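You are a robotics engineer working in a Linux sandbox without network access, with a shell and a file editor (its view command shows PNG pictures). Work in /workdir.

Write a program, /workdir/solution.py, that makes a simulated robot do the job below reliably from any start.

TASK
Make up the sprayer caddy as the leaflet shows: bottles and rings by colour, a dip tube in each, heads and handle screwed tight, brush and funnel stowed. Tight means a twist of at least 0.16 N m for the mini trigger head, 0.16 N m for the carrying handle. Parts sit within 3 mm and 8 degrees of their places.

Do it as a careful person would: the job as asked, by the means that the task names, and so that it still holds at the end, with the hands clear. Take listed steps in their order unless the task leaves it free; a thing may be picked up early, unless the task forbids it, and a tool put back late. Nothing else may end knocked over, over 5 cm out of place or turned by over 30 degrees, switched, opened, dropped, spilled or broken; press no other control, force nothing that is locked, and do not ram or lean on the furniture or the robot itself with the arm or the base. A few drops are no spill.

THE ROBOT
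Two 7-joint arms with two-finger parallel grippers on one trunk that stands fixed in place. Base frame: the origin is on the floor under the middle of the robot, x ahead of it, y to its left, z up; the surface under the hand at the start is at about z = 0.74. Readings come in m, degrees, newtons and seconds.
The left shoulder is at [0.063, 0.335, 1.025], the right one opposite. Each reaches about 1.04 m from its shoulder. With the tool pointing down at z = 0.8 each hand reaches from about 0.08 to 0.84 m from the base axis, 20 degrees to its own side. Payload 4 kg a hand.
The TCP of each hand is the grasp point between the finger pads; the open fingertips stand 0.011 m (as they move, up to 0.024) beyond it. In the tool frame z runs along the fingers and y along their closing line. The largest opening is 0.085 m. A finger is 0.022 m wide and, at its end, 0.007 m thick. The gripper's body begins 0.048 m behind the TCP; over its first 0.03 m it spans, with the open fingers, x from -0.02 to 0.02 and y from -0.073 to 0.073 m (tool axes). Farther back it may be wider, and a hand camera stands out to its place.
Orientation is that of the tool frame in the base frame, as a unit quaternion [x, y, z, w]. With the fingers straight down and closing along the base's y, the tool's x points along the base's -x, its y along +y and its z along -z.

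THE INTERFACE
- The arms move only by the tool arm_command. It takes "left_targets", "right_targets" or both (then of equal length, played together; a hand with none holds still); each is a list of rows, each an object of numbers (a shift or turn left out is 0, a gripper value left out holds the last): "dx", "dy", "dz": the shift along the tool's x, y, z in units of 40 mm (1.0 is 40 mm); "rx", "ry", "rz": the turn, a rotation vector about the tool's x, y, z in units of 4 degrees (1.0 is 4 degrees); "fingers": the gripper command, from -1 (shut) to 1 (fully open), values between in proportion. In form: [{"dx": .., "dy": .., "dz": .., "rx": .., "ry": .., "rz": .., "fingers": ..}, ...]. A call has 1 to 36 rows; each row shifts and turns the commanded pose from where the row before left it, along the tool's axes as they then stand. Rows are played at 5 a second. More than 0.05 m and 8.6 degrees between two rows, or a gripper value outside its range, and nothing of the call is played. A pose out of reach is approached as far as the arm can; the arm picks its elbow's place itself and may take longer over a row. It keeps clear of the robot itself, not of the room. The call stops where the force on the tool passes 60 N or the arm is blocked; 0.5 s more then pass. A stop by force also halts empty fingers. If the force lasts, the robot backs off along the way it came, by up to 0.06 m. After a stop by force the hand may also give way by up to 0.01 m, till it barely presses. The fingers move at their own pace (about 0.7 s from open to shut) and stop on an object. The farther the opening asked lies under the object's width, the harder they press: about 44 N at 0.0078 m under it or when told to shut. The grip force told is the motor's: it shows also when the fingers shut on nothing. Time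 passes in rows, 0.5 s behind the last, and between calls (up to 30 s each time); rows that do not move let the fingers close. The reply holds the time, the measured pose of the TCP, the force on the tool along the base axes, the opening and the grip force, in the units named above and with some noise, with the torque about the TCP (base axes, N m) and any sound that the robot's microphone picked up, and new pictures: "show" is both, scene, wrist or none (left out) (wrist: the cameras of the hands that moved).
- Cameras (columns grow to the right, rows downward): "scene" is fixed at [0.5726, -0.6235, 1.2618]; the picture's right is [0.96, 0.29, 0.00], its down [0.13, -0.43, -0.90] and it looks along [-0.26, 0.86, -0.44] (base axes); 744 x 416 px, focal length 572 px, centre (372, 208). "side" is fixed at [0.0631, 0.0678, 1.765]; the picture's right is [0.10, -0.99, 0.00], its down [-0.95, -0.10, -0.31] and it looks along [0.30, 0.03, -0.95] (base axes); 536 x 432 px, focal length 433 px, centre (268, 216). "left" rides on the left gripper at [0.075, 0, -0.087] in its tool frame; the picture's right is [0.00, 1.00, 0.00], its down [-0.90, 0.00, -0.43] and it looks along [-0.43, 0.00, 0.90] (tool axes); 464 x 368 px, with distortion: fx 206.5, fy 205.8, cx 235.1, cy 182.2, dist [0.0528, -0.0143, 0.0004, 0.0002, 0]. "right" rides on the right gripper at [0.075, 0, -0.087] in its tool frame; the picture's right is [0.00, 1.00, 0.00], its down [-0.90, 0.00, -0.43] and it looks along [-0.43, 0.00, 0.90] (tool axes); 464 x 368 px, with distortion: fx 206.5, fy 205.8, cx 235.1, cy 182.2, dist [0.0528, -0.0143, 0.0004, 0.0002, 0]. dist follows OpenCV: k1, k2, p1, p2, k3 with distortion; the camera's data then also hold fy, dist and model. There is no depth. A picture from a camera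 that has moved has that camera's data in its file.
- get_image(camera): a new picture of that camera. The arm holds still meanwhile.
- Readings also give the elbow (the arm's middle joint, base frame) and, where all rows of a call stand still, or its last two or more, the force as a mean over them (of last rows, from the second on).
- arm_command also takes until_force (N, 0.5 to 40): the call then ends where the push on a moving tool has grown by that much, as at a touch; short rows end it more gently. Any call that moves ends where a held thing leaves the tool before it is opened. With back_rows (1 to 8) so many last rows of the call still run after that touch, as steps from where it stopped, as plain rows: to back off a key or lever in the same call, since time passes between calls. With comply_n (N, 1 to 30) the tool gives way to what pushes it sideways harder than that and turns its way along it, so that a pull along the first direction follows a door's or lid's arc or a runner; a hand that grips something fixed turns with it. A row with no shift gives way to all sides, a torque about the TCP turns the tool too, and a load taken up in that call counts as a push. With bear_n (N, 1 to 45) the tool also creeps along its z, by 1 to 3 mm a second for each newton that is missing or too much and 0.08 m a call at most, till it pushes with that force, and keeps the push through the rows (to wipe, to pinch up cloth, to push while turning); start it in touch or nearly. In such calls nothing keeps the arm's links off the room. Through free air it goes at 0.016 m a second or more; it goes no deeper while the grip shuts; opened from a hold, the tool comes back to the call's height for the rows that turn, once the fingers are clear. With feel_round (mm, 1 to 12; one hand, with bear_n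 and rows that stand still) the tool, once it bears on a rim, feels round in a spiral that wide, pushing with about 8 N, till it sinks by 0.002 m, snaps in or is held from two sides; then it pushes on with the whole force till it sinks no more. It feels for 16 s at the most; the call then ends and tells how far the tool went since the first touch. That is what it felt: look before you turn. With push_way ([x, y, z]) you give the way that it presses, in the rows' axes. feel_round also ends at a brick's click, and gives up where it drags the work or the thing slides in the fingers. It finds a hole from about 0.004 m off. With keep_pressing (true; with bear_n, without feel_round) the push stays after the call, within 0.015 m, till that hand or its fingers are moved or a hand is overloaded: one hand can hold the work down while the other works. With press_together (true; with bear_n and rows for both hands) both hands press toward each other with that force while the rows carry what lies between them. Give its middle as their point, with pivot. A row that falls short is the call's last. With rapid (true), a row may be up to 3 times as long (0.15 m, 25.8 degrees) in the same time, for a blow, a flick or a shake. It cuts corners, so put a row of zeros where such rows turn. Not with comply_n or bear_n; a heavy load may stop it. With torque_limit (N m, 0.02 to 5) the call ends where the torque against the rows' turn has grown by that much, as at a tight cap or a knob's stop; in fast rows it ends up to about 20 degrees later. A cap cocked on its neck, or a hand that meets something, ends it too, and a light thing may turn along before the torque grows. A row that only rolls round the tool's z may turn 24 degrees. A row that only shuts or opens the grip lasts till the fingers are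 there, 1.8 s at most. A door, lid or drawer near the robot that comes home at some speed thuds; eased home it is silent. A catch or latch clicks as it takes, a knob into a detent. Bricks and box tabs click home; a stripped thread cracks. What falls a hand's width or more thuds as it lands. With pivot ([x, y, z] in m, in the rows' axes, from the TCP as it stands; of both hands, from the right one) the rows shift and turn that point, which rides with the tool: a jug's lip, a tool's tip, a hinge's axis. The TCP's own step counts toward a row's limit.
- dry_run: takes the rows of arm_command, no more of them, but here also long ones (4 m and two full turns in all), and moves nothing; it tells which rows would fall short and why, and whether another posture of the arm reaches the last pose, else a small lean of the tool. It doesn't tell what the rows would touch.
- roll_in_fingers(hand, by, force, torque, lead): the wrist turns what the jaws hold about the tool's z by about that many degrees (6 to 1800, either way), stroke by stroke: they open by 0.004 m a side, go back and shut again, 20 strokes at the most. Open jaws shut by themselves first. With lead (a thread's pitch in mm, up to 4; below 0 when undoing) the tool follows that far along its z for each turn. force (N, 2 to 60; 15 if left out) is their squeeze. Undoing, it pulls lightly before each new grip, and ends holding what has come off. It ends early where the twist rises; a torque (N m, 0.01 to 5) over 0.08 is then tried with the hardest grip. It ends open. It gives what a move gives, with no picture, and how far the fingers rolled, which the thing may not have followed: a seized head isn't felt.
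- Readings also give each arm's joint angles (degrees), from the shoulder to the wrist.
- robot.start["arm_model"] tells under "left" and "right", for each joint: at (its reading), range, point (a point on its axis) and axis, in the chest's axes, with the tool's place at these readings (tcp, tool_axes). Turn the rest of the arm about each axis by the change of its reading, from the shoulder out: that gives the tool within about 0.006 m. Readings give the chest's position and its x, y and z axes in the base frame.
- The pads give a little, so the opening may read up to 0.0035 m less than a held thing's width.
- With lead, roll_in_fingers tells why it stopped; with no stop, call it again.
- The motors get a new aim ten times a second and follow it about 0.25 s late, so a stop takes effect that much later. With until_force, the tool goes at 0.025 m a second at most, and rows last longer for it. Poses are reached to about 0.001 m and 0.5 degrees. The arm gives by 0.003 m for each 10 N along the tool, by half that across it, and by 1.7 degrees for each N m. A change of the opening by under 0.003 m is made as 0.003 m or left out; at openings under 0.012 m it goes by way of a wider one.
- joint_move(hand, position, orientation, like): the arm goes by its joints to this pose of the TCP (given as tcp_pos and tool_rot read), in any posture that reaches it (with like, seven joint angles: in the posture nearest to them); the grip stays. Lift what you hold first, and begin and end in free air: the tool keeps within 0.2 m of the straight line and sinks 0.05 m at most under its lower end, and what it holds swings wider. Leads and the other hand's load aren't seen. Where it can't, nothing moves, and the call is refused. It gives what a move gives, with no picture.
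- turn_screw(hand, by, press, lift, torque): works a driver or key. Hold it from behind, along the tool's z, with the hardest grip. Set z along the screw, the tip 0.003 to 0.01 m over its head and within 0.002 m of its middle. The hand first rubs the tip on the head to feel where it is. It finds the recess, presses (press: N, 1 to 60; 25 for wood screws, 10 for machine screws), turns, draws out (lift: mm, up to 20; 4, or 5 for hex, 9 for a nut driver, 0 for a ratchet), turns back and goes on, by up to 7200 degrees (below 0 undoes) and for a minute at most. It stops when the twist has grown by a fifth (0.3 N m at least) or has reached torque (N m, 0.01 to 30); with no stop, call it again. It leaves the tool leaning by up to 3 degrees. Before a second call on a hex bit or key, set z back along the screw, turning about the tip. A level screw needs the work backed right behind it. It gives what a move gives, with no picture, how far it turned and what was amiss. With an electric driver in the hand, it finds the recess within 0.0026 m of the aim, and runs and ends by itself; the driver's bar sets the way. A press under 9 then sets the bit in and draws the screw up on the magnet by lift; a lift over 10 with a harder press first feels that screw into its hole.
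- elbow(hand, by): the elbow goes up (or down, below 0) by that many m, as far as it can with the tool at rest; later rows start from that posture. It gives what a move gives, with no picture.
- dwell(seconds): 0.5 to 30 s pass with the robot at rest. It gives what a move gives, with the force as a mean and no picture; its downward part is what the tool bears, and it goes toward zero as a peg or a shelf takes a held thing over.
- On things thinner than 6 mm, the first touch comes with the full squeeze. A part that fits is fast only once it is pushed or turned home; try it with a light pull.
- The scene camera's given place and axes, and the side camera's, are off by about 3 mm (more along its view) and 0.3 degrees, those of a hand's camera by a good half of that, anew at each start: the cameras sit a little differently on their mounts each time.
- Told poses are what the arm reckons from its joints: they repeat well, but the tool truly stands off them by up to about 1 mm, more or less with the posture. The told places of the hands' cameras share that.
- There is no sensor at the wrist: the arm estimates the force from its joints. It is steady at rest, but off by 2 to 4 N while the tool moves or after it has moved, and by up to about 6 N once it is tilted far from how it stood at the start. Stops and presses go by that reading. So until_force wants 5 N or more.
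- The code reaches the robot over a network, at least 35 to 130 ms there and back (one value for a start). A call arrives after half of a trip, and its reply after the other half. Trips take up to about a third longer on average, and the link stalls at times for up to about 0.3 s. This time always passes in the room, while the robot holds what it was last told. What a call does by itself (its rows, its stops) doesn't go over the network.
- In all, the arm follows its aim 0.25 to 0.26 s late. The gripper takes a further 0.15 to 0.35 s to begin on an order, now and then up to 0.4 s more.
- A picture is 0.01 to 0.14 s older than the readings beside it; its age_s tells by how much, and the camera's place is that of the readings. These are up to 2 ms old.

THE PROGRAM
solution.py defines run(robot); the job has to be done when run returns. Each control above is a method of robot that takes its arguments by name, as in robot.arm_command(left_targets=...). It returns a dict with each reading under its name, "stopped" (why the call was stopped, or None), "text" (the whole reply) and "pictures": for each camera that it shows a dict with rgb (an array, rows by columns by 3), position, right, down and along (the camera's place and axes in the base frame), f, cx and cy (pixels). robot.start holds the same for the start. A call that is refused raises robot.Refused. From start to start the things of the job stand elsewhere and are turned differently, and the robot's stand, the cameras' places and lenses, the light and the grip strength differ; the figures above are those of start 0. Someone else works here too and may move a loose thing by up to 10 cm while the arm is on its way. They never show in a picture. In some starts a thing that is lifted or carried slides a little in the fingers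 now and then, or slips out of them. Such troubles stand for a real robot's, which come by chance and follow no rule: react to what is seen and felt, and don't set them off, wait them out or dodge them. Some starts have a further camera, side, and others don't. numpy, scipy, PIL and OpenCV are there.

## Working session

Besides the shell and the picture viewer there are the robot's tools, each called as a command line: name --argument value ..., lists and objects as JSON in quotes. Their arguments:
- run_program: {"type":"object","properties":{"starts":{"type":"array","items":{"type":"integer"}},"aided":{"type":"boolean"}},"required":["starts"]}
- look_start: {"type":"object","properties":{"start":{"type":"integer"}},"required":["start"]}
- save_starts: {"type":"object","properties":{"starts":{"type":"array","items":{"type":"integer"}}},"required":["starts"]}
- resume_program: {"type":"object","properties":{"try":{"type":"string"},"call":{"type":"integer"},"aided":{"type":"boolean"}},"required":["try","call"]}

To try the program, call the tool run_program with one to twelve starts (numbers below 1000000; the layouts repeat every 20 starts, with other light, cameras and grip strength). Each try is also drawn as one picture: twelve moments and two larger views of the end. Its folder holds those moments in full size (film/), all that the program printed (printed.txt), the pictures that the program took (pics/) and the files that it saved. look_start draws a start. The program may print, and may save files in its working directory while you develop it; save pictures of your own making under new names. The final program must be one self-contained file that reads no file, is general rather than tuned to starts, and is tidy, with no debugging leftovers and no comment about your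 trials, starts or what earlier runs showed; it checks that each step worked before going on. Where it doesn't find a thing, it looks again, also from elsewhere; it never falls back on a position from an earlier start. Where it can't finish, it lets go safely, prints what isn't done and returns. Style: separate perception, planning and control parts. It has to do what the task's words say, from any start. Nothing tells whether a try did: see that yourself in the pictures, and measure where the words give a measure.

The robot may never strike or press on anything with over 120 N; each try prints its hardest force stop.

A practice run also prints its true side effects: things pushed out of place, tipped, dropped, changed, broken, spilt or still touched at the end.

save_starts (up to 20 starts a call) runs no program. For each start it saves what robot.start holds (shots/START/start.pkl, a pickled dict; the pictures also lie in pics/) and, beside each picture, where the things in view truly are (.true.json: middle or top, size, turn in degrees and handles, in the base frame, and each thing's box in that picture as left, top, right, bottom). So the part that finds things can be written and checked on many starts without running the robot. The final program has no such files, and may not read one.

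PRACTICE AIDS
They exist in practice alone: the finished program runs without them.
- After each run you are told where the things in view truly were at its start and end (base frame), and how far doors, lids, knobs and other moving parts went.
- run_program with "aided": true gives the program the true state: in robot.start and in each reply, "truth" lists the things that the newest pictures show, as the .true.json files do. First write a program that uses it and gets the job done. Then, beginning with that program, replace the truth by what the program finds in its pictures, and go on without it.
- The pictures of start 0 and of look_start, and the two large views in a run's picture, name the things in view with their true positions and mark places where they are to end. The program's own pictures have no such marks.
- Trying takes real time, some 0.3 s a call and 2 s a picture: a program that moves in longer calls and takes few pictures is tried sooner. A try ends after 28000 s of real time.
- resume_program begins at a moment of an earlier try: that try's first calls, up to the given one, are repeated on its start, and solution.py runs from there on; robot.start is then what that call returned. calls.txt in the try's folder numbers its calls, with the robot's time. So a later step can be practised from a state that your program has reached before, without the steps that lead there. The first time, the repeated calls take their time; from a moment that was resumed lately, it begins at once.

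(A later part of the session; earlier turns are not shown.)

```bash
cd /workdir; cat dev/sum.sh dev/cp.py dev/t35.py dev/t38.py dev/mk.py; grep -n "head" runs/026_start14/log.txt | grep -v "^.*   \. " | cut -c1-210 | sed -n 1,140p
```

```text
#!/bin/bash
# sum.sh RUN FROM TO [width]: main events between two sim times
awk -v a=${2:-0} -v b=${3:-99999} '{t=$1+0} t>=a && t<=b' /workdir/runs/$1/log.txt | grep -v '    \. ' | grep -v '   \. ' | grep -E "${5:-PRINT|TAKE|FIT|DONE| in:|HUNT|SETDOWN|HANDOVER|PUTAWAY|RETIGHT| load|inspect| tight|offered|search|False|Error|REFUSED}" | cut -c1-${4:-170}
from dv import *
class FakeRobot:
    Refused=Exception
    def __init__(s,start): s.start=start
def load_cp(run,call):
    cp=pickle.load(open(sorted(glob.glob(f'/workdir/runs/{run}*/cp/{call}.pkl'))[0],'rb')); j=Job(FakeRobot(cp['start'])); sc=j.scene
    sc.bench=Bench(cp['wall'],cp.get('edge')); sc.things=[make(k,P,c) for k,P,c,h in cp['things']]; j.body.mounts=cp['mounts']
    for x,(i,spin,done) in zip(sc.slots,cp['slots']): x.part=None if i is None else sc.things[i]; x.spin=spin; x.done=done; x.wound=x.fit.winding*done
    return j
def load_views(run,want,fixed=False):
    out={}; f=open(sorted(glob.glob(f'/workdir/runs/{run}*/views.pkl'))[0],'rb')
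    while True:
        try: i,cam,pic,png,mount,tools,openings,col,things=pickle.load(f)
        except EOFError: return out
        if i in want and cam in HANDS or fixed and cam not in HANDS:
            v=View(dict(pic,rgb=cv2.imdecode(png,1)),mount,cam if cam in HANDS else None,tools,openings,col); v.things=[make(k,P,c).at(P,h) for k,P,c,h in things]; out[i if cam in HANDS else cam]=v
def sd(st): return st and (f"{st.hand} tilt {angle_between(st.tool[:3,2],-Z):.0f} w{st.grasp.width/MM:.0f} at {st.tool[:3,3]} cost {st.cost:.2f}" if isinstance(st,Stop) else f"meet {st.taker} {st.cost:.2f}")
from cp import *
B=pickle.load(open('/workdir/dev/loads25.pkl','rb'))
def mk(x):
    i,cam,pic,png,mount,tools,openings,col,things=x
    v=View(dict(pic,rgb=cv2.imdecode(png,1)),mount,cam,tools,openings,col); v.things=[make(k,P,c).at(P,h) for k,P,c,h in things]; v.index=i; return v
def bench(kind,verbose=True):
    E=[]; t0=time.time(); n=0; ims=[]
    for s,over,first,g in B:
        v=mk(g[0][0]); part=[t for t in v.things if t.hand==v.hand][0]
        if part.kind!=kind: continue
        part=part.at(first.copy(),part.hand); T=v.tools[part.hand]@part.pose
        hold=Hold(part.pose,SURE if T[2,2]>.9995 and kind!='head' and not over else UNSURE); out=f'{s} v{v.index} {part.name:11s}'; show=False
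        for x,tru,tilt,est,was in g:
            v=mk(x); sc=Scene(.5); sc.things=[t for t in v.things if t.hand!=v.hand]+[part]; p0=hold.pose; before=part.at(part.pose,part.hand); r=sc.measure_load(part,v,hold); slid=hold.pose is not p0; n+=1
            e=(tru-part.centre)*1000 if tru is not None else None; tl=angle_between((v.tools[v.hand]@part.pose)[:3,2],Z)
            out+=f" | s{r.support:.2f} px{v.shift(before,part):.1f}{'*' if slid else ''}{'w' if was else ''} "+(f"{e.round(1)} t{tl:.0f}/{tilt}" if e is not None else f"{((part.pose[:3,3]-before.pose[:3,3])*1000).round(1)}")
            show|=slid or was or r.support<.5 or (e is not None and np.abs(e).max()>2)
            if e is not None and np.abs(e).max()<20: E.append([*e,abs(tl-int(tilt)),slid])
            if (slid or was) and kind=='handle': v.rgb=np.clip((v.rgb/255.)**0.6*300,0,255).astype(np.uint8); im=closeup(v,part,sc.others(part),230,0.75); cv2.putText(im,f'{s} v{v.index}',(3,14),0,.45,(255,255,0),1); ims.append(im)
        if show and verbose: print(out[:300])
    E=np.array(E).reshape(-1,5); print(kind,n,'rms',np.sqrt((E**2).mean(0)).round(2),'>2mm',(np.abs(E[:,:3]).max(1)>2).sum(),'slid',E[:,4].sum(),f'{(time.time()-t0)/n:.2f}s')
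    if ims:
        ims+=[ims[0]*0]*(-len(ims)%7); cv2.imwrite('/workdir/v/m.png',np.vstack([np.hstack(ims[k:k+7]) for k in range(0,len(ims),7)])[...,::-1])
if __name__=='__main__':
    for kind in sys.argv[2:]: bench(kind,sys.argv[1]=='v')
from cp import *
import re
def scene_at(v):
    sc=Scene(Bench(.5)); sc.things=v.things; c=sc.one('caddy'); back=invert(c.pose)
    for x in sc.slots:
        for t in sc.things:
            if t.kind==x.kind and not t.hand and t not in sc.seated and np.linalg.norm(carry(back,t.pose[:3,3])-[*x.spot,x.height])<.008:
                x.part=t; x.done=True; x.wound=x.fit.winding; x.spin=heading((back@t.pose)[:3,0]); break
    return sc
if __name__=='__main__':
  for s,ids in ((4,[85]),(5,[113,112,109]),(8,[117,124,125,131,116,110]),(9,[214,239]),(1,[137,139,140]),(2,[124,125,126])):
    for i,v in load_views(f'025_start{s}',ids).items():
        sc=scene_at(v); c=sc.one('caddy')
        a=examine(Evidence([v],sc.others(c)),c.at(c.pose),*freedom(c)); ev=Evidence([v],sc.others(c,*sc.seated)); b=examine(ev,sc.made_up(c.pose),*freedom(c))
        print(s,i,len(sc.seated),*[f"| s{o.support:.2f} m{o.match:.2f} e{o.edges} {o.in_sight} {(o.thing.pose[:2,3]-c.pose[:2,3])*1000}" for o in (a,b)],ev.match(b.thing,b.thing.pose[None])[1])
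import sys,glob
parts=[open(f).read().strip('\n') for f in sorted(glob.glob('/workdir/src/*.py'))]+[open('/workdir/dev/'+f).read() for f in sys.argv[1:]]
open('/workdir/solution.py','w').write('\n\n\n'.join(parts)+'\n')
50:65s c40 u23 search head m0.27 s0.69 True [ 0.4975 -0.0257  0.7532] tilt 96  ov15
51:65s c40 u26 search head m0.07 s0.66 True [ 0.391  -0.0218  0.7528] tilt 92  ov16
52:65s c40 u28 search head m-0.03 s0.70 True [ 0.6758 -0.067   0.7537] tilt 101 truth-est [ 0.2  0.  -1.7] tilt 98 ov17
53:65s c40 u31 search head m-0.00 s0.67 True [ 0.4593 -0.085   0.7743] tilt 0  ov18
154:188s c114 u38  recheck head True m-0.34 s0.64 d[0. 0. 0.] r[0. 0. 0.]  v28 
223:254s c157 u40  recheck head True m-0.19 s0.65 d[-5.6  5.3  0. ] r[-0.  0.  2.]  v36 
265:296s c185 u43  recheck head True m0.25 s0.73 d[0. 0. 0.] r[0. 0. 0.]  v42 
269:302s c188 u43  recheck head True m0.29 s0.67 d[-1.1  0.9  0.6] r[4.8 3.2 0. ]  v43 
298:330s c209 u43  recheck head True m0.22 s0.70 d[0. 0. 0.] r[0. 0. 0.]  v47 
324:358s c227 u44  recheck head True m0.00 s0.64 d[0. 0. 0.] r[0. 0. 0.]  v51 
325:358s c227 u44  recheck head True m-0.36 s0.68 d[ 4.5 -3.7  0. ] r[ 0.  -0.  -3.2]  v51 
345:373s c238 u45  recheck head True m-0.27 s0.59 d[0. 0. 0.] r[0. 0. 0.]  v53 
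431:445s c291 u48  recheck head True m-0.06 s0.67 d[ 8.  -1.4  2.5] r[  2.7  -6.2 -14.9]  v62 
448:462s c303 u49  recheck head True m-0.26 s0.65 d[0. 0. 0.] r[0. 0. 0.]  v65 
466:479s c314 u49  recheck head True m0.15 s0.66 d[-7.5 -2.6 -2.3] r[-6.3  0.6  4.6]  v67 
467:479s c314 u49  recheck head True m-0.27 s0.67 d[0. 0. 0.] r[0. 0. 0.]  v67 
520:524s c345 u53  recheck head True m-0.21 s0.66 d[6.4 2.6 1.7] r[ 0.9 -3.2 -0.3]  v74 
599:595s c395 u57 TAKE head left tilt 14 w50 at [ 0.4983 -0.0149  0.7684] cost 0.64 open 0.064 rise 0.020 0.0015
606:611s c400 u57  recheck head True m0.14 s0.85 d[0. 0. 0.] r[0. 0. 0.]  v86 ov105
607:611s c400 u57  recheck head True m-0.50 s0.00 d[0. 0. 0.] r[0. 0. 0.]  v86 
613:616s c404 u57  recheck head True m0.32 s0.65 d[-1.3  1.6 -0.1] r[-1.2  1.   0.3]  v87 ov106
614:616s c404 u58  recheck head True m0.11 s0.63 d[-0.  -0.5  0. ] r[-0.   0.   0.8]  v87 
620:625s c410 u58  load head m0.00 s0.67 d[ 0.4  0.7 -0.8] r[-1.6 -1.1  0.7] [36.3 10.5  3.4]  v88  px1.6 ov107
621:625s c410 u58 HANDOVER head right [0.5231 0.0182 0.9898] 0.32
629:641s c419 u58  offered head m0.14 s0.67 d[ 2.5 -1.4 -2.1] r[-1.8  2.6  0.3] v90 ov108
638:656s c427 u58  load head m-0.31 s0.70 d[ 2.1  0.3 -2.1] r[-0.2  7.3  0.2] [ 2.1  0.3 51.3]  v91  px3.0 ov109
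639:656s c427 u58 FIT head at the green pocket right tilt 7 w18 at [0.5009 0.0562 0.8932] cost 0.01 open 0.032 rise 0.025
648:666s c434 u59  load head m-0.33 s0.67 d[-0.3 -0.2 -1.4] r[-1.1  2.6  1. ] [-0.3 -0.2 52. ]  v93 SLID px2.3 ov111
653:668s c437 u60  load head m0.04 s0.66 d[ 1.  -0.5 -0.8] r[-0.5  4.4 -1.1] [ 0.7 -0.8 51.2]  v94  px2.0 ov113
658:671s c440 u61  load head m-0.23 s0.64 d[ 1.4 -0.1 -0.8] r[-0.9  4.5 -1.5] [ 1.2 -0.3 51.2]  v95  px0.8 ov115
717:722s c482 u61  in: head False calls 42 d[ 0.2  0.4 28.7] r[ 0.1  0.1 -0.1] seat [0.5054 0.0524 0.842 ]
719:724s c483 u61 PRINT Trouble: the head at the green pocket does not go in.
722:726s c485 u61 FIT head at the green pocket right tilt 7 w18 at [0.5023 0.0577 0.8929] cost 0.04 open 0.032 rise 0.025
732:732s c492 u62  load head m-0.31 s0.72 d[ 0.7  0.1 -0.4] r[-1.5 -0.2 -2.8] [ 0.4 -0.1 51.6]  v98 SLID px1.9 ov118
738:734s c495 u62  load head m-0.19 s0.69 d[-0.2 -0.3  0.1] r[ 0.2 -0.7 -0.1] [ 0.3 -0.4 51.7]  v99  px0.4 ov120
796:785s c537 u63  in: head False calls 42 d[ 2.4  0.6 28.6] r[-0.5  0.2  0.2] seat [0.506 0.053 0.842]
798:786s c538 u63 PRINT Trouble: the head at the green pocket does not go in.
801:788s c540 u63 PUTAWAY head
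802:788s c540 u63 SETDOWN head right tilt 3 w18 at [0.395  0.2775 0.7917] cost 0.28 open 0.032 rise 0.015
807:796s c544 u63  load head m-0.11 s0.71 d[-0.6 -0.8  0.4] r[ 0.1 -1.1 -0.4] [-0.2 -1.  52. ]  v101  px0.9 ov122
813:804s c548 u63 TAKE head right tilt 0 w18 at [0.3963 0.275  0.7934] cost 0.26 open 0.032 rise 0.016 0.0015
817:808s c552 u63  recheck head True m-0.02 s0.70 d[0.9 0.7 0. ] r[ 0.  -0.  -1.9]  v102 ov123
820:812s c555 u63  recheck head True m0.03 s0.65 d[1.6 0.1 0. ] r[-0.  -0.  -0.3]  v103 ov124
827:820s c561 u64  load head m-0.14 s0.67 d[ 2.2 -1.4  0.4] r[-0.4  2.  -0.4] [ 2.3 -1.4 54. ]  v104 SLID px3.3 ov125
828:820s c561 u64 FIT head at the yellow pocket right tilt 2 w18 at [0.4958 0.1553 0.896 ] cost 0.12 open 0.032 rise 0.025
837:827s c568 u65  load head m0.08 s0.60 d[ 2.5  0.3 -1.9] r[-0.4  5.9 -0.3] [ 4.8 -1.1 52. ]  v106 SLID px2.0 ov127
842:830s c571 u65  load head m0.03 s0.67 d[-0.5 -0.1  0.7] r[-0.4  0.3  0. ] [ 4.3 -1.2 52.7]  v107  px0.4 ov129
898:880s c613 u66  in: head False calls 42 d[-0.3  1.6 30.5] r[-0.1 -0.2  0.1] seat [0.4983 0.1513 0.842 ]
900:882s c614 u66 PRINT Trouble: the head at the yellow pocket does not go in.
903:884s c616 u66 FIT head at the yellow pocket right tilt 8 w18 at [0.4992 0.1493 0.8948] cost 0.24 open 0.032 rise 0.025
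912:899s c623 u67  load head m-0.29 s0.64 d[-0.8  1.1  0.8] r[ 0.7 -5.2  0.2] [ 4.   0.  52.8]  v110 SLID px3.4 ov132
917:903s c626 u68  load head m-0.02 s0.61 d[ 2.2  0.1 -0.9] r[0.  6.4 0.4] [ 6.2  0.1 51.9]  v111 SLID px2.1 ov134
922:906s c629 u68  load head m-0.29 s0.63 d[-2.3 -0.2  1.1] r[ 0.3 -6.5 -0. ] [ 3.9 -0.2 53. ]  v112 SLID px2.1 ov136
981:960s c672 u69  in: head False calls 42 d[-1.  -1.4 29.6] r[ 0.1 -0.1 -0. ] seat [0.4994 0.1533 0.842 ]
983:962s c673 u69 PRINT Trouble: the head at the yellow pocket does not go in.
986:963s c675 u69 PUTAWAY head
987:963s c675 u69 SETDOWN head right tilt 3 w18 at [0.4131 0.2707 0.7931] cost 0.28 open 0.032 rise 0.015
992:972s c681 u70  load head m-0.20 s0.61 d[-1.2 -0.1  0.9] r[-0.6 -4.3 -0.2] [ 2.6 -0.3 53.9]  v115 SLID px1.8 ov138
998:980s c685 u70 TAKE head left tilt 0 w18 at [0.4144 0.2701 0.7934] cost 0.06 open 0.032 rise 0.016 0.0015
1003:992s c690 u70  recheck head True m0.19 s0.78 d[-0.2 -0.2  0. ] r[ 0.  -0.  -0.8]  v116 ov139
1006:997s c693 u70  recheck head True m0.28 s0.68 d[0.  0.2 0. ] r[ 0.   0.  -0.4]  v117 ov140
1012:1005s c699 u70  load head m-0.17 s0.68 d[-0.4  0.3 -0.3] r[-0.1  0.6  0.2] [-0.5  0.3 53.7]  v118  px1.1 ov141
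1013:1005s c699 u70 FIT head at the red pocket left tilt 1 w18 at [0.6056 0.0638 0.8957] cost 0.01 open 0.032 rise 0.025
1018:1016s c703 u70  recheck head True m-0.33 s0.65 d[0. 0. 0.] r[0. 0. 0.]  v119 
1024:1020s c707 u71  load head m-0.34 s0.77 d[ 0.1  2.1 -0.4] r[-0.9  0.7  0.4] [-0.1  2.1 53.6]  v120 SLID px2.1 ov143
1029:1026s c709 u71  in: head True calls 2 d[ 0.4 -0.5  0.4] r[ 0.  -0.1 -0.1] seat [0.6072 0.0636 0.842 ]
1091:1097s c739 u72  tight head from 15 turned 725 spin 10
1098:1102s c744 u72  inspect head at the red pocket True m-0.30 s0.70 d[-0.3 -0.1  0. ] r[-0.3  0.4 -0. ]  v121 ov145
1099:1102s c744 u72 DONE head at the red pocket
1101:1102s c744 u73 TAKE head right tilt 9 w27 at [ 0.4167 -0.0072  0.7735] cost 0.39 open 0.041 rise 0.016 0.0015
1109:1113s c749 u73  recheck head True m0.25 s0.81 d[0. 0. 0.] r[0. 0. 0.]  v122 ov146
1113:1119s c752 u73  recheck head True m0.15 s0.65 d[-0.6 -2.  -1.9] r[ 1.5  7.6 -1.3]  v123 ov147
1117:1121s c755 u73  recheck head True m0.17 s0.66 d[0.3 0.6 0.4] r[ 1.3 -1.6  0.4]  v124 ov148
1125:1130s c761 u74  load head m-0.39 s0.65 d[-1.3  0.2 -0.5] r[-0.   2.2 -0.5] [-3.5  0.2 15.6]  v125  px1.5 ov149
1126:1130s c761 u74 HANDOVER head left [ 0.4488 -0.0407  1.0157] 0.25
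1133:1146s c769 u74  offered head m-0.16 s0.63 d[ 0.2 -0.4  1.3] r[-0.5 -1.3  1. ] v127 ov150
1141:1161s c777 u74  load head m-0.41 s0.67 d[-1.1  0.4 -0.5] r[ 0.3 -0.8 -1.2] [-1.1  0.4 52.9]  v128  px1.9 ov151
1142:1161s c777 u74 FIT head at the blue pocket left tilt 1 w18 at [0.6102 0.1665 0.8949] cost 0.09 open 0.032 rise 0.025
1152:1174s c784 u76  load head m-0.31 s0.70 d[ 0.7  0.3 -0.9] r[ 0.2 -0.3  0.2] [ 0.7  0.3 52.5]  v130 SLID px1.9 ov153
1157:1180s c786 u76  in: head True calls 2 d[0.5 0.6 1.2] r[ 0.3 -0.   0.2] seat [0.6121 0.1625 0.842 ]
1231:1256s c820 u77  tight head from -60 turned 745 spin -85
1238:1262s c825 u77  inspect head at the blue pocket True m-0.25 s0.64 d[-0.3 -0.9 -0.1] r[ 0.5 -0.1  0. ]  v131 ov155
1239:1262s c825 u77 DONE head at the blue pocket
1241:1262s c825 u77 TAKE head right tilt 17 w27 at [ 0.7008 -0.0749  0.775 ] cost 0.26 open 0.041 rise 0.016 0.0015
1247:1275s c830 u77  recheck head True m0.19 s0.74 d[0. 0. 0.] r[0. 0. 0.] truth-est [ 0.2  0.  -1.7] tilt 98 v132 ov156
1250:1282s c833 u78  recheck head True m0.28 s0.61 d[-1.2 -0.3 -3.8] r[ 2.6  7.3 -0.7] truth-est [ 1.7 -0.1 -1.2] tilt 98 v133 ov157
1253:1284s c836 u78  recheck head True m0.31 s0.61 d[-0.2  0.1  0.3] r[ 1.  -1.   0.1] truth-est [ 2.  -0.2 -1.1] tilt 98 v134 ov158
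1259:1295s c842 u78  load head m-0.39 s0.68 d[ 0.1 -0.3  0.3] r[ 0.2  2.2 -0.5] [-3.  -0.3 17.6] truth-est [ 0.9 -0.6  0.1] tilt 98 v135  px1.7 ov159
1260:1295s c842 u78 HANDOVER head left [0.4639 0.0283 0.984 ] 0.21
1267:1306s c850 u79  offered head m0.10 s0.65 d[ 2.  -6.3  0.6] r[-2.9  0.8 -9.8] v137 ov160
1276:1320s c858 u80  load head m-0.50 s0.76 d[ 6.1  1.6 -3.5] r[-1.1  9.6  0.4] [ 6.1  1.6 49.9] truth-est [ 0.2 -2.  -0.1] tilt 29 v138 SLID px3.6 ov161
1277:1320s c858 u80 FIT head at the green pocket left tilt 10 w18 at [0.5075 0.0725 0.8922] cost 0.01 open 0.032 rise 0.025
1283:1333s c863 u80  recheck head True m-0.31 s0.62 d[0. 0. 0.] r[0. 0. 0.]  v139 
1289:1338s c867 u80  load head m-0.32 s0.80 d[ 1.   0.3 -0.7] r[-0.1 -0.3 -0.1] [ 7.1  1.9 49.2] truth-est [-0.9 -0.5 -1.6] tilt 1 v140  px0.9 ov163
1298:1347s c872 u80  in: head True calls 5 d[-0.5  0.8  2. ] r[ 0.2 -0.   0.3] seat [0.5115 0.0679 0.842 ]
1358:1416s c901 u81  tight head from 15 turned 721 spin 14
1365:1422s c906 u81  inspect head at the green pocket True m-0.28 s0.70 d[0.4 0.  0.1] r[-0.1  0.1 -0. ] truth-est [ 1.8 -2.1  0.1] tilt 0 v141 ov165
1366:1422s c906 u81 DONE head at the green pocket
1368:1422s c906 u81 TAKE head left tilt 0 w18 at [ 0.4583 -0.0741  0.8044] cost 0.14 open 0.032 rise 0.020 0.0015
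1377:1430s c912 u81  recheck head True m-0.08 s0.79 d[ 2.  -0.4  0. ] r[ 0.  -0.   0.7]  v142 ov166
1381:1436s c915 u82  recheck head True m-0.02 s0.67 d[-0.1  0.1  0. ] r[-0.   0.  -0.4]  v143 ov167
1387:1444s c921 u82  load head m-0.14 s0.74 d[-0.1  1.1 -0.2] r[ 0.1  0.7 -0.4] [ 0.   1.1 52.7]  v144  px1.9 ov168
1388:1444s c921 u82 FIT head at the yellow pocket left tilt 0 w18 at [0.5124 0.169  0.8947] cost 0.16 open 0.032 rise 0.025
1398:1454s c929 u83  load head m-0.33 s0.64 d[-1.3 -0.1 -0.2] r[ 0.1  0.8 -0.3] [-1.2 -0.1 52.7]  v146  px2.4 ov170
1455:1503s c971 u83  in: head False calls 42 d[-1.6  0.4 28.4] r[-0.4 -0.5 -0.2] seat [0.5113 0.1667 0.842 ]
1457:1505s c972 u83 PRINT Trouble: the head at the yellow pocket does not go in.
1460:1507s c974 u83 FIT head at the yellow pocket left tilt 1 w18 at [0.5114 0.166  0.8947] cost 0.19 open 0.032 rise 0.025
1469:1514s c981 u84  load head m-0.15 s0.74 d[ 0.7 -0.2 -1.8] r[ 0.4  8.6 -0.3] [ 0.9 -0.2 51.1]  v149 SLID px3.0 ov173
1474:1517s c984 u85  load head m-0.26 s0.67 d[-0.1  0.1  0.4] r[ 0.1 -0.4  0.2] [ 0.8 -0.1 51.5]  v150  px0.4 ov175
1534:1565s c1026 u85  in: head False calls 42 d[-2.8  1.1 30.6] r[-0.4  0.  -0.2] seat [0.5107 0.1671 0.842 ]
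1536:1567s c1027 u85 PRINT Trouble: the head at the yellow pocket does not go in.
1539:1568s c1029 u85 PUTAWAY head
1540:1568s c1029 u85 SETDOWN head left tilt 8 w18 at [0.5494 0.2912 0.7911] cost 0.00 open 0.032 rise 0.015
1546:1578s c1035 u85  load head m-0.31 s0.70 d[-0.2 -0.1  0.5] r[ 0.2 -0.3  0.1] [ 0.7 -0.4 51.7]  v153  px0.3 ov177
1552:1585s c1039 u85 TAKE head left tilt 0 w18 at [0.5459 0.2966 0.7934] cost 0.00 open 0.032 rise 0.016 0.0015
1556:1588s c1043 u85  recheck head True m-0.01 s0.68 d[-7.  13.7  0. ] r[ 0.  -0.   0.6]  v154 ov178
1559:1594s c1046 u86  recheck head True m-0.18 s0.58 d[0.4 0.1 0. ] r[-0.  -0.   0.6]  v155 ov179
1565:1601s c1052 u86  load head m-0.31 s0.81 d[12.2  0.2 -8.9] r[ 0.  29.1 -0.2] [12.8  0.2 45.6]  v156 SLID px9.3 ov180
1566:1601s c1052 u86 FIT head at the yellow pocket left tilt 29 w18 at [0.5167 0.1584 0.888 ] cost 0.19 open 0.032 rise 0.025
1575:1610s c1059 u86  load head m-0.47 s0.73 d[-0.5 -0.1  0.7] r[-0.1 -0.4 -0.1] [12.2  0.1 46.3]  v158  px0.2 ov182
1610:1639s c1082 u87  in: head True calls 23 d[ 0.8 -1.6  2.9] r[-0.3  0.2  0.2] seat [0.5115 0.1687 0.842 ]
1699:1728s c1124 u88  tight head from -150 turned 749 spin -179
1706:1733s c1129 u88  inspect head at the yellow pocket True m-0.15 s0.68 d[ 0.2 -0.3 -0.4] r[-4.2  0.5 -0. ]  v159 ov184
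1707:1733s c1129 u88 DONE head at the yellow pocket
```

```bash
cd /workdir; grep -l "feel_round" runs/*/calls.txt | head; cat dev/taps.py; python3 dev/taps.py 026 head | cut -c1-200
```

```text
import re,sys,glob
kind=sys.argv[2]
for f in sorted(glob.glob(f'/workdir/runs/{sys.argv[1]}*/log.txt')):
    zs=[];on=False;loads=[]
    for l in open(f):
        if ' FIT '+kind in l: on=True; zs=[]; loads=[]
        if on and ' load ' in l: m=re.search(r's(0\.\d+) d\[.*?\] r\[(.*?)\] \[(.*?)\]',l); loads.append((m.group(1),m.group(3).split(),'S'*('SLID' in l)))
        if on and "until_force': 7.0" in l: zs.append([float(x) for x in re.search(r"\} \[(.*?)\]",l).group(1).split()])
        if on and ' in: '+kind in l:
            d=[float(x) for x in re.search(r'd\[(.*?)\]',l).group(1).split()]; ok='True' in l
            z0=zs[-1][2]*1000-(d[2] if ok else d[2]-2)
            print(f.split('/')[3],l.split()[0],ok,' '.join(f'{z[2]*1000-z0:.1f}' for z in zs),'| xy',d[:2],loads[-1] if loads else '',end=''); on=False
            if not ok or kind not in('head','handle'): print()
        if ' tight '+kind in l: print('  ',l.split('turned')[1].split()[0])
        elif 'PRINT' in l and ('does not get' in l or 'lost its' in l or 'turn' in l): print('  ',l.strip()[:90])
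026_start10 657s True 1.0 | xy [0.2, 0.3] ('0.69', ['-1.5', '-1.3', '54.3'], '')   721
026_start10 949s True 9.4 2.9 | xy [0.7, 0.6] ('0.67', ['3.8', '0.5', '50.9'], '')   721
026_start10 1169s True 7.0 8.4 8.7 8.9 8.7 8.9 6.7 2.2 | xy [-2.0, 0.1] ('0.74', ['3.7', '-0.8', '51.8'], '')   1187s c711 u95 PRINT Trouble: the right hand cannot turn back for a new grip.
026_start11 684s True 5.2 5.3 6.9 5.1 5.0 4.6 5.1 5.0 0.2 | xy [0.4, -1.3] ('0.81', ['0.', '0.5', '53.'], '')   741
026_start11 892s False 31.3 31.4 31.4 31.6 31.5 31.3 31.1 30.9 31.6 31.2 31.5 31.3 31.5 | xy [0.8, 1.3] ('0.69', ['2.3', '-0.1', '50.6'], '')
026_start11 966s False 26.3 27.9 28.0 27.3 27.8 26.2 26.2 27.7 28.1 27.7 28.3 28.3 28.0 | xy [-1.7, -0.5] ('0.69', ['1.6', '-0.1', '52.5'], '')
026_start11 1055s True 6.3 6.8 5.1 6.5 4.8 4.3 | xy [0.3, -0.1] ('0.74', ['1.2', '0.5', '53.4'], '')   733
026_start11 1218s True 0.4 | xy [0.4, 0.3] ('0.81', ['-0.4', '0.3', '53.8'], '')   749
026_start11 1347s True 1.0 | xy [-0.4, 0.3] ('0.75', ['-0.2', '0.7', '53.6'], '')   749
026_start12 651s True 8.1 1.5 | xy [-0.0, 0.8] ('0.77', ['1.2', '1.7', '53.6'], 'S')   717
026_start12 829s True 8.3 8.3 8.5 7.8 8.4 8.2 8.2 6.1 8.2 1.6 | xy [-1.0, -1.0] ('0.69', ['4.3', '-1.3', '49.7'], 'S')   1067
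026_start12 1030s True 0.9 | xy [0.3, 0.2] ('0.68', ['0.1', '-1.5', '53.6'], '')   745
026_start12 1228s True 1.3 | xy [0.0, 0.4] ('0.81', ['-0.5', '-0.', '52.8'], '')   753
026_start13 692s True 1.3 | xy [0.1, 0.1] ('0.84', ['0.2', '-0.4', '53.1'], '')   741
026_start13 852s True 1.7 | xy [0.1, -0.4] ('0.82', ['0.1', '-0.9', '52.'], 'S')   760
026_start13 1013s True 1.5 | xy [0.5, 0.4] ('0.85', ['-0.2', '0.7', '51.7'], '')   745
026_start13 1238s True 6.2 8.2 6.8 8.4 1.9 | xy [0.5, 1.0] ('0.79', ['-0.9', '0.7', '51.2'], 'S')   753
026_start14 722s False 26.8 25.2 26.5 26.6 28.2 28.5 25.4 25.3 27.0 27.4 26.6 27.8 26.7 | xy [0.2, 0.4] ('0.64', ['1.2', '-0.3', '51.2'], '')
026_start14 785s False 25.3 25.3 26.2 25.3 26.2 25.3 26.1 26.6 27.0 27.0 26.8 26.9 26.6 | xy [2.4, 0.6] ('0.69', ['0.3', '-0.4', '51.7'], '')
026_start14 880s False 26.9 26.7 28.5 28.3 26.8 28.5 26.9 26.6 28.5 26.8 28.4 28.2 28.5 | xy [-0.3, 1.6] ('0.67', ['4.3', '-1.2', '52.7'], '')
026_start14 960s False 25.5 25.6 26.0 27.6 26.0 27.9 25.6 27.2 27.9 27.3 27.8 25.8 27.6 | xy [-1.0, -1.4] ('0.63', ['3.9', '-0.2', '53.'], 'S')
026_start14 1026s True 0.4 | xy [0.4, -0.5] ('0.77', ['-0.1', '2.1', '53.6'], 'S')   725
026_start14 1180s True 1.2 | xy [0.5, 0.6] ('0.70', ['0.7', '0.3', '52.5'], 'S')   745
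026_start14 1347s True 6.7 2.0 | xy [-0.5, 0.8] ('0.80', ['7.1', '1.9', '49.2'], '')   721
026_start14 1503s False 26.2 26.5 26.5 28.1 26.5 28.3 28.1 27.9 28.3 28.2 26.4 28.1 26.4 | xy [-1.6, 0.4] ('0.64', ['-1.2', '-0.1', '52.7'], '')
026_start14 1565s False 30.2 30.3 30.3 30.3 30.1 30.4 30.1 26.4 29.0 28.4 28.3 28.2 28.6 | xy [-2.8, 1.1] ('0.67', ['0.8', '-0.1', '51.5'], '')
026_start14 1639s True 9.6 7.1 9.5 7.7 9.4 9.6 9.6 2.9 | xy [0.8, -1.6] ('0.73', ['12.2', '0.1', '46.3'], '')   749
026_start15 667s True 1.2 | xy [-0.1, -0.3] ('0.82', ['1.1', '0.7', '53.9'], 'S')   721
026_start15 826s True 1.2 | xy [-0.8, -0.4] ('0.73', ['0.6', '0.2', '53.6'], '')   721
026_start15 994s True 6.3 5.7 6.2 7.1 6.1 1.1 | xy [-0.2, -1.0] ('0.76', ['-2.1', '-0.8', '53.9'], 'S')   749
026_start15 1174s True 6.4 6.4 6.4 6.3 6.3 6.4 1.5 | xy [0.4, -0.7] ('0.76', ['1.4', '-0.1', '53.7'], 'S')   745
026_start16 756s True 9.4 2.3 | xy [-1.1, 1.0] ('0.70', ['2.6', '0.5', '54.6'], '')   753
026_start16 936s True 10.5 10.6 10.8 10.4 10.9 12.4 12.2 12.5 11.6 12.4 4.9 4.6 4.7 5.1 | xy [-0.1, -1.4] ('0.59', ['0.6', '-0.1', '53.5'], '')   745
026_start16 1112s True 0.3 | xy [-0.2, -0.6] ('0.72', ['-2.3', '-0.1', '58.5'], 'S')   753
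026_start16 1278s True 0.7 | xy [0.6, 0.6] ('0.69', ['-1.2', '0.2', '53.5'], 'S')   737
026_start17 665s True 8.6 1.5 | xy [-0.6, -0.2] ('0.70', ['2.1', '0.2', '53.1'], '')   1041
026_start17 894s True 1.7 | xy [0.3, -0.2] ('0.74', ['0.5', '0.1', '51.4'], 'S')   749
026_start17 1025s True 1.0 | xy [0.5, -0.6] ('0.80', ['0.', '-0.8', '53.3'], '')   749
026_start18 693s True 1.5 | xy [-0.4, 0.2] ('0.75', ['-3.4', '-0.4', '53.1'], 'S')   717
026_start18 851s True 5.1 5.0 0.6 | xy [-0.5, -0.1] ('0.67', ['0.3', '-0.3', '53.4'], '')   721
026_start18 1055s False 27.5 27.5 26.1 25.4 27.3 26.1 27.7 27.5 26.0 27.6 26.0 27.8 27.7 | xy [1.9, -0.6] ('0.84', ['4.1', '0.9', '50.5'], '')
026_start18 1097s True 6.7 5.9 7.9 6.7 8.1 8.3 1.6 | xy [0.4, 0.4] ('0.82', ['6.4', '0.2', '52.2'], '')   721
026_start18 1302s True 1.4 | xy [0.3, -0.2] ('0.77', ['3.6', '-0.', '56.1'], '')   745
026_start19 632s True 0.7 | xy [0.4, 0.1] ('0.77', ['0.7', '-1.', '53.6'], '')   76
026_start19 694s True 0.7 | xy [-0.5, -0.5] ('0.78', ['0.', '0.4', '53.6'], '')   721
026_start19 814s True 1.0 | xy [0.9, 0.1] ('0.88', ['-0.3', '0.4', '53.3'], '')   756
026_start19 973s True 0.8 | xy [0.3, 0.2] ('0.76', ['1.2', '0.1', '53.9'], 'S')   717
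```

```bash
cd /workdir; sed -n 655,680p runs/026_start14/log.txt | cut -c1-200; sed -n 1440,1460p runs/026_start14/log.txt | cut -c1-200; ls runs/026_start14/cp; sed -n 440,444p runs/026_start14/calls.txt | cut -c1-300; dev/sum.sh 026_start19 560 720 190
```

```text
670s c438 u60    . arm_c r 1 {'until_force': 12.0} [0.501  0.0552 0.918 ] F [0.8, 1.0, 0.1] Mz 0.03 w 0.0179 44.7 q [ 35  43 -18  70  20  68 114]
671s c439 u60    . arm_c r 2  [0.501  0.0552 0.9177] F [0.8, 1.0, 0.0] Mz 0.02 w 0.0179 44.9 q [ 35  43 -18  70  20  68 114]
671s c440 u61  recheck caddy True m0.09 s0.64 d[0. 0. 0.] r[ 0. -0.  0.] truth-est [ 1.5  1.2 -1.7] tilt 0 v95 
671s c440 u61  load head m-0.23 s0.64 d[ 1.4 -0.1 -0.8] r[-0.9  4.5 -1.5] [ 1.2 -0.3 51.2]  v95  px0.8 ov115
671s c440 u61  aim [0.5054 0.0524 0.842 ] d[ 0.6 -0.4  0. ] r[0. 0. 0.] ov116
672s c441 u61    . arm_c r 1 {'until_force': 12.0} [0.5007 0.0557 0.9146] F [-1.5, 2.0, 0.3] Mz 0.05 w 0.0179 44.7 q [ 36  43 -17  70  21  68 113]
677s c442 u61    . arm_c r 22 {'until_force': 7.0} [0.5004 0.0562 0.8998] F [1.0, 2.4, 0.4] Mz 0.17 w 0.0179 45.2 q [ 36  44 -17  71  21  66 112] stopped in row 18 (right hand): the force on the tool 
677s c442 u61     . off [-0.4  0.8 14.9]
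678s c443 u61    . arm_c r 1  [0.5005 0.0552 0.9008] F [-0.3, 1.2, -0.6] Mz 0.18 w 0.0179 44.9 q [ 36  44 -17  71  21  66 112]
678s c443 u61     . off [ 0.1 -1.  -1. ]
678s c444 u61    . arm_c r 1 {'until_force': 12.0} [0.5006 0.0549 0.9013] F [-0.1, 1.3, 0.9] Mz 0.17 w 0.0179 45.1 q [ 36  44 -18  71  21  66 112]
681s c445 u61    . arm_c r 14 {'until_force': 7.0} [0.5004 0.0556 0.8982] F [0.8, 1.2, 1.9] Mz 0.06 w 0.0179 44.6 q [ 36  44 -18  72  21  65 112] stopped in row 10 (right hand): the force on the tool 
681s c445 u61     . off [ 0.4  0.1 13.3]
682s c446 u61    . arm_c r 1  [0.5002 0.0546 0.9   ] F [0.0, 0.7, -1.9] Mz 0.02 w 0.0179 44.8 q [ 35  44 -18  71  21  66 112]
682s c447 u61    . arm_c r 1 {'until_force': 12.0} [0.5013 0.0543 0.9002] F [0.5, 1.8, 0.6] Mz 0.03 w 0.0179 44.9 q [ 35  44 -18  71  21  66 113]
684s c448 u61    . arm_c r 13 {'until_force': 7.0} [0.5008 0.0558 0.8995] F [-0.3, 2.1, 1.5] Mz -0.01 w 0.0179 45.1 q [ 36  44 -18  71  21  66 112] stopped in row 7 (right hand): the force on the tool
684s c448 u61     . off [-0.8  0.6 14.6]
685s c449 u61    . arm_c r 1  [0.5006 0.0555 0.9015] F [0.0, 0.7, 0.2] Mz -0.07 w 0.0179 45.4 q [ 36  44 -18  70  21  66 112]
686s c450 u61    . arm_c r 1 {'until_force': 12.0} [0.5004 0.0542 0.9009] F [-0.7, -0.6, -1.2] Mz -0.03 w 0.0179 44.5 q [ 35  44 -18  71  21  66 112]
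688s c451 u61    . arm_c r 14 {'until_force': 7.0} [0.5003 0.0551 0.8996] F [-0.2, 0.4, -0.1] Mz 0.08 w 0.0179 44.9 q [ 35  44 -18  71  21  66 112] stopped in row 7 (right hand): the force on the tool
688s c451 u61     . off [ 0.1  0.3 14.7]
689s c452 u61    . arm_c r 1  [0.5    0.0544 0.9017] F [-1.5, 1.3, -0.8] Mz 0.02 w 0.0179 44.8 q [ 35  44 -18  71  21  66 112]
690s c453 u61    . arm_c r 1 {'until_force': 12.0} [0.5016 0.0557 0.9017] F [1.8, 1.1, -0.8] Mz 0.04 w 0.0179 44.6 q [ 36  44 -18  71  21  66 112]
691s c454 u61    . arm_c r 14 {'until_force': 7.0} [0.5017 0.0557 0.9012] F [1.2, 1.1, 0.5] Mz 0.02 w 0.0179 44.6 q [ 36  44 -18  71  21  66 112] stopped in row 6 (right hand): the force on the tool c
691s c454 u61     . off [ 0.4 -0.3 16.3]
692s c455 u61    . arm_c r 1  [0.5019 0.0558 0.9034] F [1.3, 2.5, -0.3] Mz -0.04 w 0.0179 45.0 q [ 36  44 -18  70  21  66 112]
1490s c959 u83    . arm_c l 1  [0.5133 0.1653 0.9047] F [0.9, -0.3, 1.4] Mz 0.01 w 0.0179 30.8 q [  9  33 -17  91  11  58  18]
1491s c960 u83    . arm_c l 1 {'until_force': 12.0} [0.5115 0.1654 0.9048] F [0.3, -0.2, 1.2] Mz -0.01 w 0.0179 30.2 q [  9  33 -17  90  11  59  18]
1493s c961 u83    . arm_c l 15 {'until_force': 7.0} [0.5114 0.1654 0.901 ] F [0.3, -0.8, 2.5] Mz 0.04 w 0.0179 31.1 q [  9  33 -17  92  11  57  17] stopped in row 9 (left hand): the force on the tool 
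1493s c961 u83     . off [ 0.5 -0.5 14.3]
1494s c962 u83    . arm_c l 1  [0.5104 0.1657 0.9029] F [0.7, -1.3, 0.3] Mz 0.01 w 0.0179 31.0 q [  9  33 -17  91  11  58  17]
1495s c963 u83    . arm_c l 1 {'until_force': 12.0} [0.5137 0.1662 0.9029] F [0.0, -1.0, 1.1] Mz 0.07 w 0.0179 30.6 q [  9  33 -17  90  11  59  18]
1496s c964 u83    . arm_c l 14 {'until_force': 7.0} [0.514  0.1654 0.9027] F [-0.1, -1.4, 1.2] Mz 0.06 w 0.0179 30.9 q [  9  34 -17  90  11  59  18] stopped in row 5 (left hand): the force on the tool
1496s c964 u83     . off [ 0.1 -0.4 16. ]
1497s c965 u83    . arm_c l 1  [0.5139 0.1654 0.9048] F [-0.2, -0.5, 1.7] Mz 0.09 w 0.0179 30.7 q [  9  33 -17  90  11  60  18]
1498s c966 u83    . arm_c l 1 {'until_force': 12.0} [0.5107 0.166  0.9047] F [-0.6, -0.9, 0.4] Mz 0.12 w 0.0179 31.0 q [  9  33 -17  91  10  58  18]
1500s c967 u83    . arm_c l 15 {'until_force': 7.0} [0.511  0.1654 0.901 ] F [0.8, -1.3, 3.1] Mz 0.12 w 0.0179 30.8 q [  9  33 -17  92  11  57  18] stopped in row 8 (left hand): the force on the tool 
1500s c967 u83     . off [ 0.1  0.3 14.3]
1501s c968 u83    . arm_c l 1  [0.5109 0.1656 0.9031] F [0.4, -0.7, 1.9] Mz 0.09 w 0.0179 30.1 q [  9  32 -17  92  11  57  18]
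1502s c969 u83    . arm_c l 3 {'until_force': 12.0} [0.5107 0.1658 0.9234] F [1.1, -1.5, 0.5] Mz -0.06 w 0.0179 31.1 q [  9  31 -17  90  10  60  18]
1503s c970 u83    . arm_c l 2  [0.5108 0.1658 0.9231] F [1.3, -1.5, 0.2] Mz -0.07 w 0.0179 31.0 q [  9  31 -17  90  10  60  19]
1503s c971 u83  in: head False calls 42 d[-1.6  0.4 28.4] r[-0.4 -0.5 -0.2] seat [0.5113 0.1667 0.842 ]
1505s c972 u83    . arm_c l 4 {'until_force': 12.0} [0.5119 0.1653 0.9391] F [0.2, -0.5, 0.3] Mz -0.2 w 0.0179 31.3 q [  9  30 -17  88  10  64  19]
1505s c972 u83 PRINT Trouble: the head at the yellow pocket does not go in.
1506s c973 u83    . arm_c l 2  [0.512  0.1653 0.9387] F [0.1, -0.6, 0.2] Mz -0.2 w 0.0179 30.6 q [  9  30 -17  88  10  64  19]
1507s c974 u83    . arm_c r 2  [ 0.5577 -0.3449  1.42  ] F [-1.8, 3.4, -1.6] Mz -0.42 w 0.0412 0.0 q [-11   0  -8  57  -3  73   3]
1507s c974 u83 FIT head at the yellow pocket left tilt 1 w18 at [0.5114 0.166  0.8947] cost 0.19 open 0.032 rise 0.025
1129.pkl
1222.pkl
1253.pkl
126.pkl
1285.pkl
152.pkl
180.pkl
209.pkl
238.pkl
286.pkl
314.pkl
341.pkl
368.pkl
395.pkl
40.pkl
69.pkl
744.pkl
825.pkl
906.pkl
96.pkl
440 671.4 s get_image
441 672.4 s arm_command
442 676.6 s arm_command
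443 677.5 s arm_command
444 678.2 s arm_command
570s c371 u52  load tube m-0.19 s0.80 d[-0.4 -0.3 -0. ] r[ 0.2  0.2 -0.1] [ 21.8  -0.3 111.3] truth-est [-1.5  0.1 -0.1] tilt 0 v82  px0.8 ov99
570s c371 u52 FIT tube at the blue pocket left tilt 12 w12 at [0.5651 0.2426 0.876 ] cost 0.26 open 0.026 rise 0.091
577s c378 u53  load tube m-0.16 s0.85 d[-0.  -0.5 -0.1] r[-0.   0.4  0. ] [ 22.2  -0.5 111.2] truth-est [-0.8 -0.4 -0.5] tilt 0 v84  px0.7 ov101
586s c380 u53  in: tube True calls 2 d[ 0.6 -0.   0.7] r[-0.1  0.2 -0.2] seat [0.5678 0.2433 0.7626]
591s c385 u53  inspect tube at the blue pocket True m-0.07 s0.67 d[0.4 0.5 1.5] r[-0.1  0.5  0. ] truth-est [0.3 0.5 0.4] tilt 0 v85 ov103
591s c385 u53 DONE tube at the blue pocket
591s c385 u53 TAKE head right tilt 0 w18 at [0.4864 0.0305 0.8044] cost 0.04 open 0.032 rise 0.020 0.0015
616s c399 u54  load head m-0.23 s0.78 d[ 0.3 -0.5 -0.2] r[ 0.1  1.  -0.1] [ 0.1 -0.5 53.4]  v88  px0.7 ov106
616s c399 u54 FIT head at the green pocket right tilt 1 w18 at [0.4689 0.1411 0.8954] cost 0.04 open 0.032 rise 0.025
626s c406 u54  load head m-0.09 s0.77 d[ 0.9 -1.  -0. ] r[ 0.   0.8 -0.1] [ 0.7 -1.  53.6]  v90  px1.4 ov108
632s c408 u55  in: head True calls 2 d[0.4 0.1 0.7] r[ 0.2  0.2 -0. ] seat [0.4692 0.139  0.842 ]
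646s c419 u55  tight head from 90 turned 76 spin 14
652s c424 u55  inspect head at the green pocket True m-0.02 s0.70 d[0.5 0.4 0.5] r[ 0.9  0.1 -0. ]  v91 ov110
652s c424 u55 DONE head at the green pocket
652s c424 u55 TAKE head left tilt 0 w18 at [0.4239 0.0262 0.8044] cost 0.11 open 0.032 rise 0.020 0.0015
676s c438 u56  load head m-0.21 s0.85 d[-0.3  0.7 -0.2] r[ 0.   0.6 -0.1] [-0.2  0.7 53.5]  v94  px1.4 ov113
676s c438 u56 FIT head at the yellow pocket left tilt 1 w18 at [0.4674 0.2412 0.8955] cost 0.12 open 0.032 rise 0.025
689s c446 u57  load head m-0.05 s0.78 d[-0.   0.4 -0.1] r[-0.1  0.3 -0. ] [ 0.   0.4 53.6]  v96  px0.7 ov115
694s c448 u57  in: head True calls 2 d[-0.5 -0.5  0.7] r[0.1 0.1 0.2] seat [0.4684 0.2405 0.842 ]
```

```bash
cd /workdir; awk '{t=$1+0} t>=630 && t<=654' runs/026_start19/log.txt | cut -c1-260; ls runs/026_start19; tail -30 runs/026_start19/printed.txt | cut -c1-300; grep -h " tight " runs/026*/log.txt runs/025*/log.txt | awk '{print $5,$9}' | sort | uniq -c | awk '{printf "%s:%s(%s) ",$2,$3,$1}'
```

```text
632s c408 u55    . arm_c r 22 {'until_force': 7.0} [0.4699 0.1401 0.8963] F [-0.4, -2.0, 0.9] Mz 0.17 w 0.0178 42.5 q [ 48  50  -2  57   2  73 132] stopped in row 22 (right hand): the force on the tool changed by as much as was asked; the commanded pose now li
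632s c408 u55     . off [0.4 0.1 8.7]
632s c408 u55  in: head True calls 2 d[0.4 0.1 0.7] r[ 0.2  0.2 -0. ] seat [0.4692 0.139  0.842 ]
634s c409 u55    . arm_c r 8 {'bear_n': 12, 'torque_limit': 0.35} [0.4699 0.1403 0.8957] F [-0.6, -2.3, 11.7] Mz -0.38 w 0.0178 42.7 q [52 50  6 57 -4 73 95]
634s c409 u55   wind 39.7 twist -0.38 w0.0178
635s c410 u55    . arm_c r 36 {'bear_n': 12, 'torque_limit': 0.35} [0.4699 0.1408 0.896 ] F [-0.4, -2.3, -0.2] Mz 0.09 w 0.0178 42.5 q [52 50  6 57 -5 74 91] stopped in row 2 (right hand): the torque grew by the amount asked; the commanded pose is now the meas
635s c410 u55     . off [1.  0.9 6.2]
635s c410 u55   wind 44.0 twist 0.09 w0.0178
636s c411 u55    . arm_c r 4 {'bear_n': 18.0} [0.4711 0.1418 0.8953] F [-2.1, -4.9, 17.8] Mz 0.01 w 0.0178 43.1 q [52 50  6 56 -5 74 91]
636s c411 u55     . off [ 2.2  1.9 -0.8]
638s c412 u55    . arm_c r 3 {'bear_n': 18.0} [0.4712 0.1416 0.8953] F [-1.9, -5.2, 17.1] Mz -0.14 w 0.0178 43.2 q [52 50  7 57 -5 73 88]
638s c412 u55     . off [2.3 1.6 5.9]
638s c412 u55   wind 48.0 twist -0.14 w0.0178
639s c413 u55    . arm_c r 3 {'bear_n': 18.0} [0.4709 0.1419 0.8952] F [-0.7, -4.9, 18.7] Mz -0.09 w 0.0178 43.0 q [52 50  8 57 -6 73 84]
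639s c413 u55     . off [1.9 1.9 5.6]
639s c413 u55   wind 52.0 twist -0.09 w0.0178
640s c414 u55    . arm_c r 3 {'bear_n': 18.0} [0.4713 0.1418 0.8953] F [-1.9, -4.7, 18.8] Mz -0.1 w 0.0178 42.2 q [53 50  9 57 -6 73 80]
640s c414 u55     . off [2.3 1.7 6.3]
640s c414 u55   wind 55.6 twist -0.1 w0.0178
641s c415 u55    . arm_c r 3 {'bear_n': 18.0} [0.4715 0.1419 0.8953] F [-0.7, -4.6, 17.8] Mz -0.15 w 0.0178 42.7 q [53 50 10 57 -7 73 77]
641s c415 u55     . off [2.4 1.8 6.2]
641s c415 u55   wind 59.8 twist -0.15 w0.0178
643s c416 u55    . arm_c r 3 {'bear_n': 18.0} [0.4714 0.1419 0.8952] F [-0.6, -4.1, 17.2] Mz -0.05 w 0.0178 43.2 q [53 50 10 57 -8 74 73]
643s c416 u55     . off [2.3 1.8 5.8]
643s c416 u55   wind 64.0 twist -0.05 w0.0178
644s c417 u55    . arm_c r 3 {'bear_n': 18.0} [0.4715 0.1423 0.8952] F [-0.9, -4.6, 18.0] Mz -0.06 w 0.0178 43.0 q [54 50 11 56 -8 74 69]
644s c417 u55     . off [2.3 2.2 5.7]
644s c417 u55   wind 67.8 twist -0.06 w0.0178
645s c418 u55    . arm_c r 3 {'bear_n': 18.0} [0.4716 0.1419 0.8951] F [-1.8, -4.8, 18.3] Mz -0.03 w 0.0178 43.0 q [54 50 12 56 -9 74 66]
645s c418 u55     . off [2.3 1.7 5.9]
645s c418 u55   wind 71.6 twist -0.03 w0.0178
646s c419 u55    . arm_c r 3 {'bear_n': 18.0} [0.4719 0.142  0.8951] F [-1.8, -4.4, 18.2] Mz 0.1 w 0.0178 42.8 q [ 54  50  13  56 -10  74  62]
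646s c419 u55     . off [2.6 1.8 6.1]
646s c419 u55   wind 75.8 twist 0.1 w0.0178
646s c419 u55  tight head from 90 turned 76 spin 14
647s c420 u55    . arm_c r 1  [0.4721 0.143  0.8956] F [-2.8, -4.2, 11.0] Mz -0.06 w 0.0178 42.4 q [54 51 13 55 -9 75 62]
649s c421 u55    . arm_c r 1  [0.472  0.1429 0.8952] F [2.1, 0.2, -1.5] Mz 0.12 w 0.0329 0.0 q [54 51 12 55 -9 75 62]
651s c422 u55    . arm_c r 5 {'until_force': 12.0} [0.4734 0.1446 0.9331] F [1.3, -1.3, -2.5] Mz 0.04 w 0.0329 0.1 q [54 50 12 51 -9 80 61]
651s c422 u55     . off [ 1.6  1.1 -7.1]
652s c423 u55    . arm_c r 2  [0.4732 0.1445 0.9325] F [1.3, -1.5, -2.6] Mz 0.04 w 0.0329 0.0 q [54 50 12 51 -9 80 61]
652s c424 u55  recheck caddy True m-0.02 s0.73 d[0.4 0.8 0. ] r[-0.   0.   0.1] truth-est [ 0.1  0.3 -1.8] tilt 0 v91 
652s c424 u55  recheck head True m-0.30 s0.69 d[0. 0. 0.] r[0. 0. 0.]  v91 
652s c424 u55  inspect head at the green pocket True m-0.02 s0.70 d[0.5 0.4 0.5] r[ 0.9  0.1 -0. ]  v91 ov110
652s c424 u55 DONE head at the green pocket
652s c424 u55 CHECKPOINT 424
652s c424 u55 TAKE head left tilt 0 w18 at [0.4239 0.0262 0.8044] cost 0.11 open 0.032 rise 0.020 0.0015
calls.txt
cp
film
film.png
log.txt
ov
pics
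printed.txt
solution.py
views.pkl
1115s Trouble: no free route for the left hand.
1408s The caddy is made up. 
sim 1408 cpu 86 real 2033 calls 814 mem 169
handle:1080(3) handle:1081(4) handle:1083(1) handle:1084(7) handle:1085(3) handle:1088(1) head:1041(1) head:1055(1) head:1067(1) head:717(3) head:721(12) head:724(1) head:725(5) head:728(1) head:729(2) head:733(1) head:737(1) head:740(1) head:741(2) head:745(6) head:749(7) head:751(2) head:752(1) head:753(6) head:754(1) head:755(1) head:756(1) head:757(1) head:759(1) head:76(1) head:760(1) head:761(2) head:762(2) head:763(4) head:765(1) head:766(1) head:771(2) head:844(1) 
```

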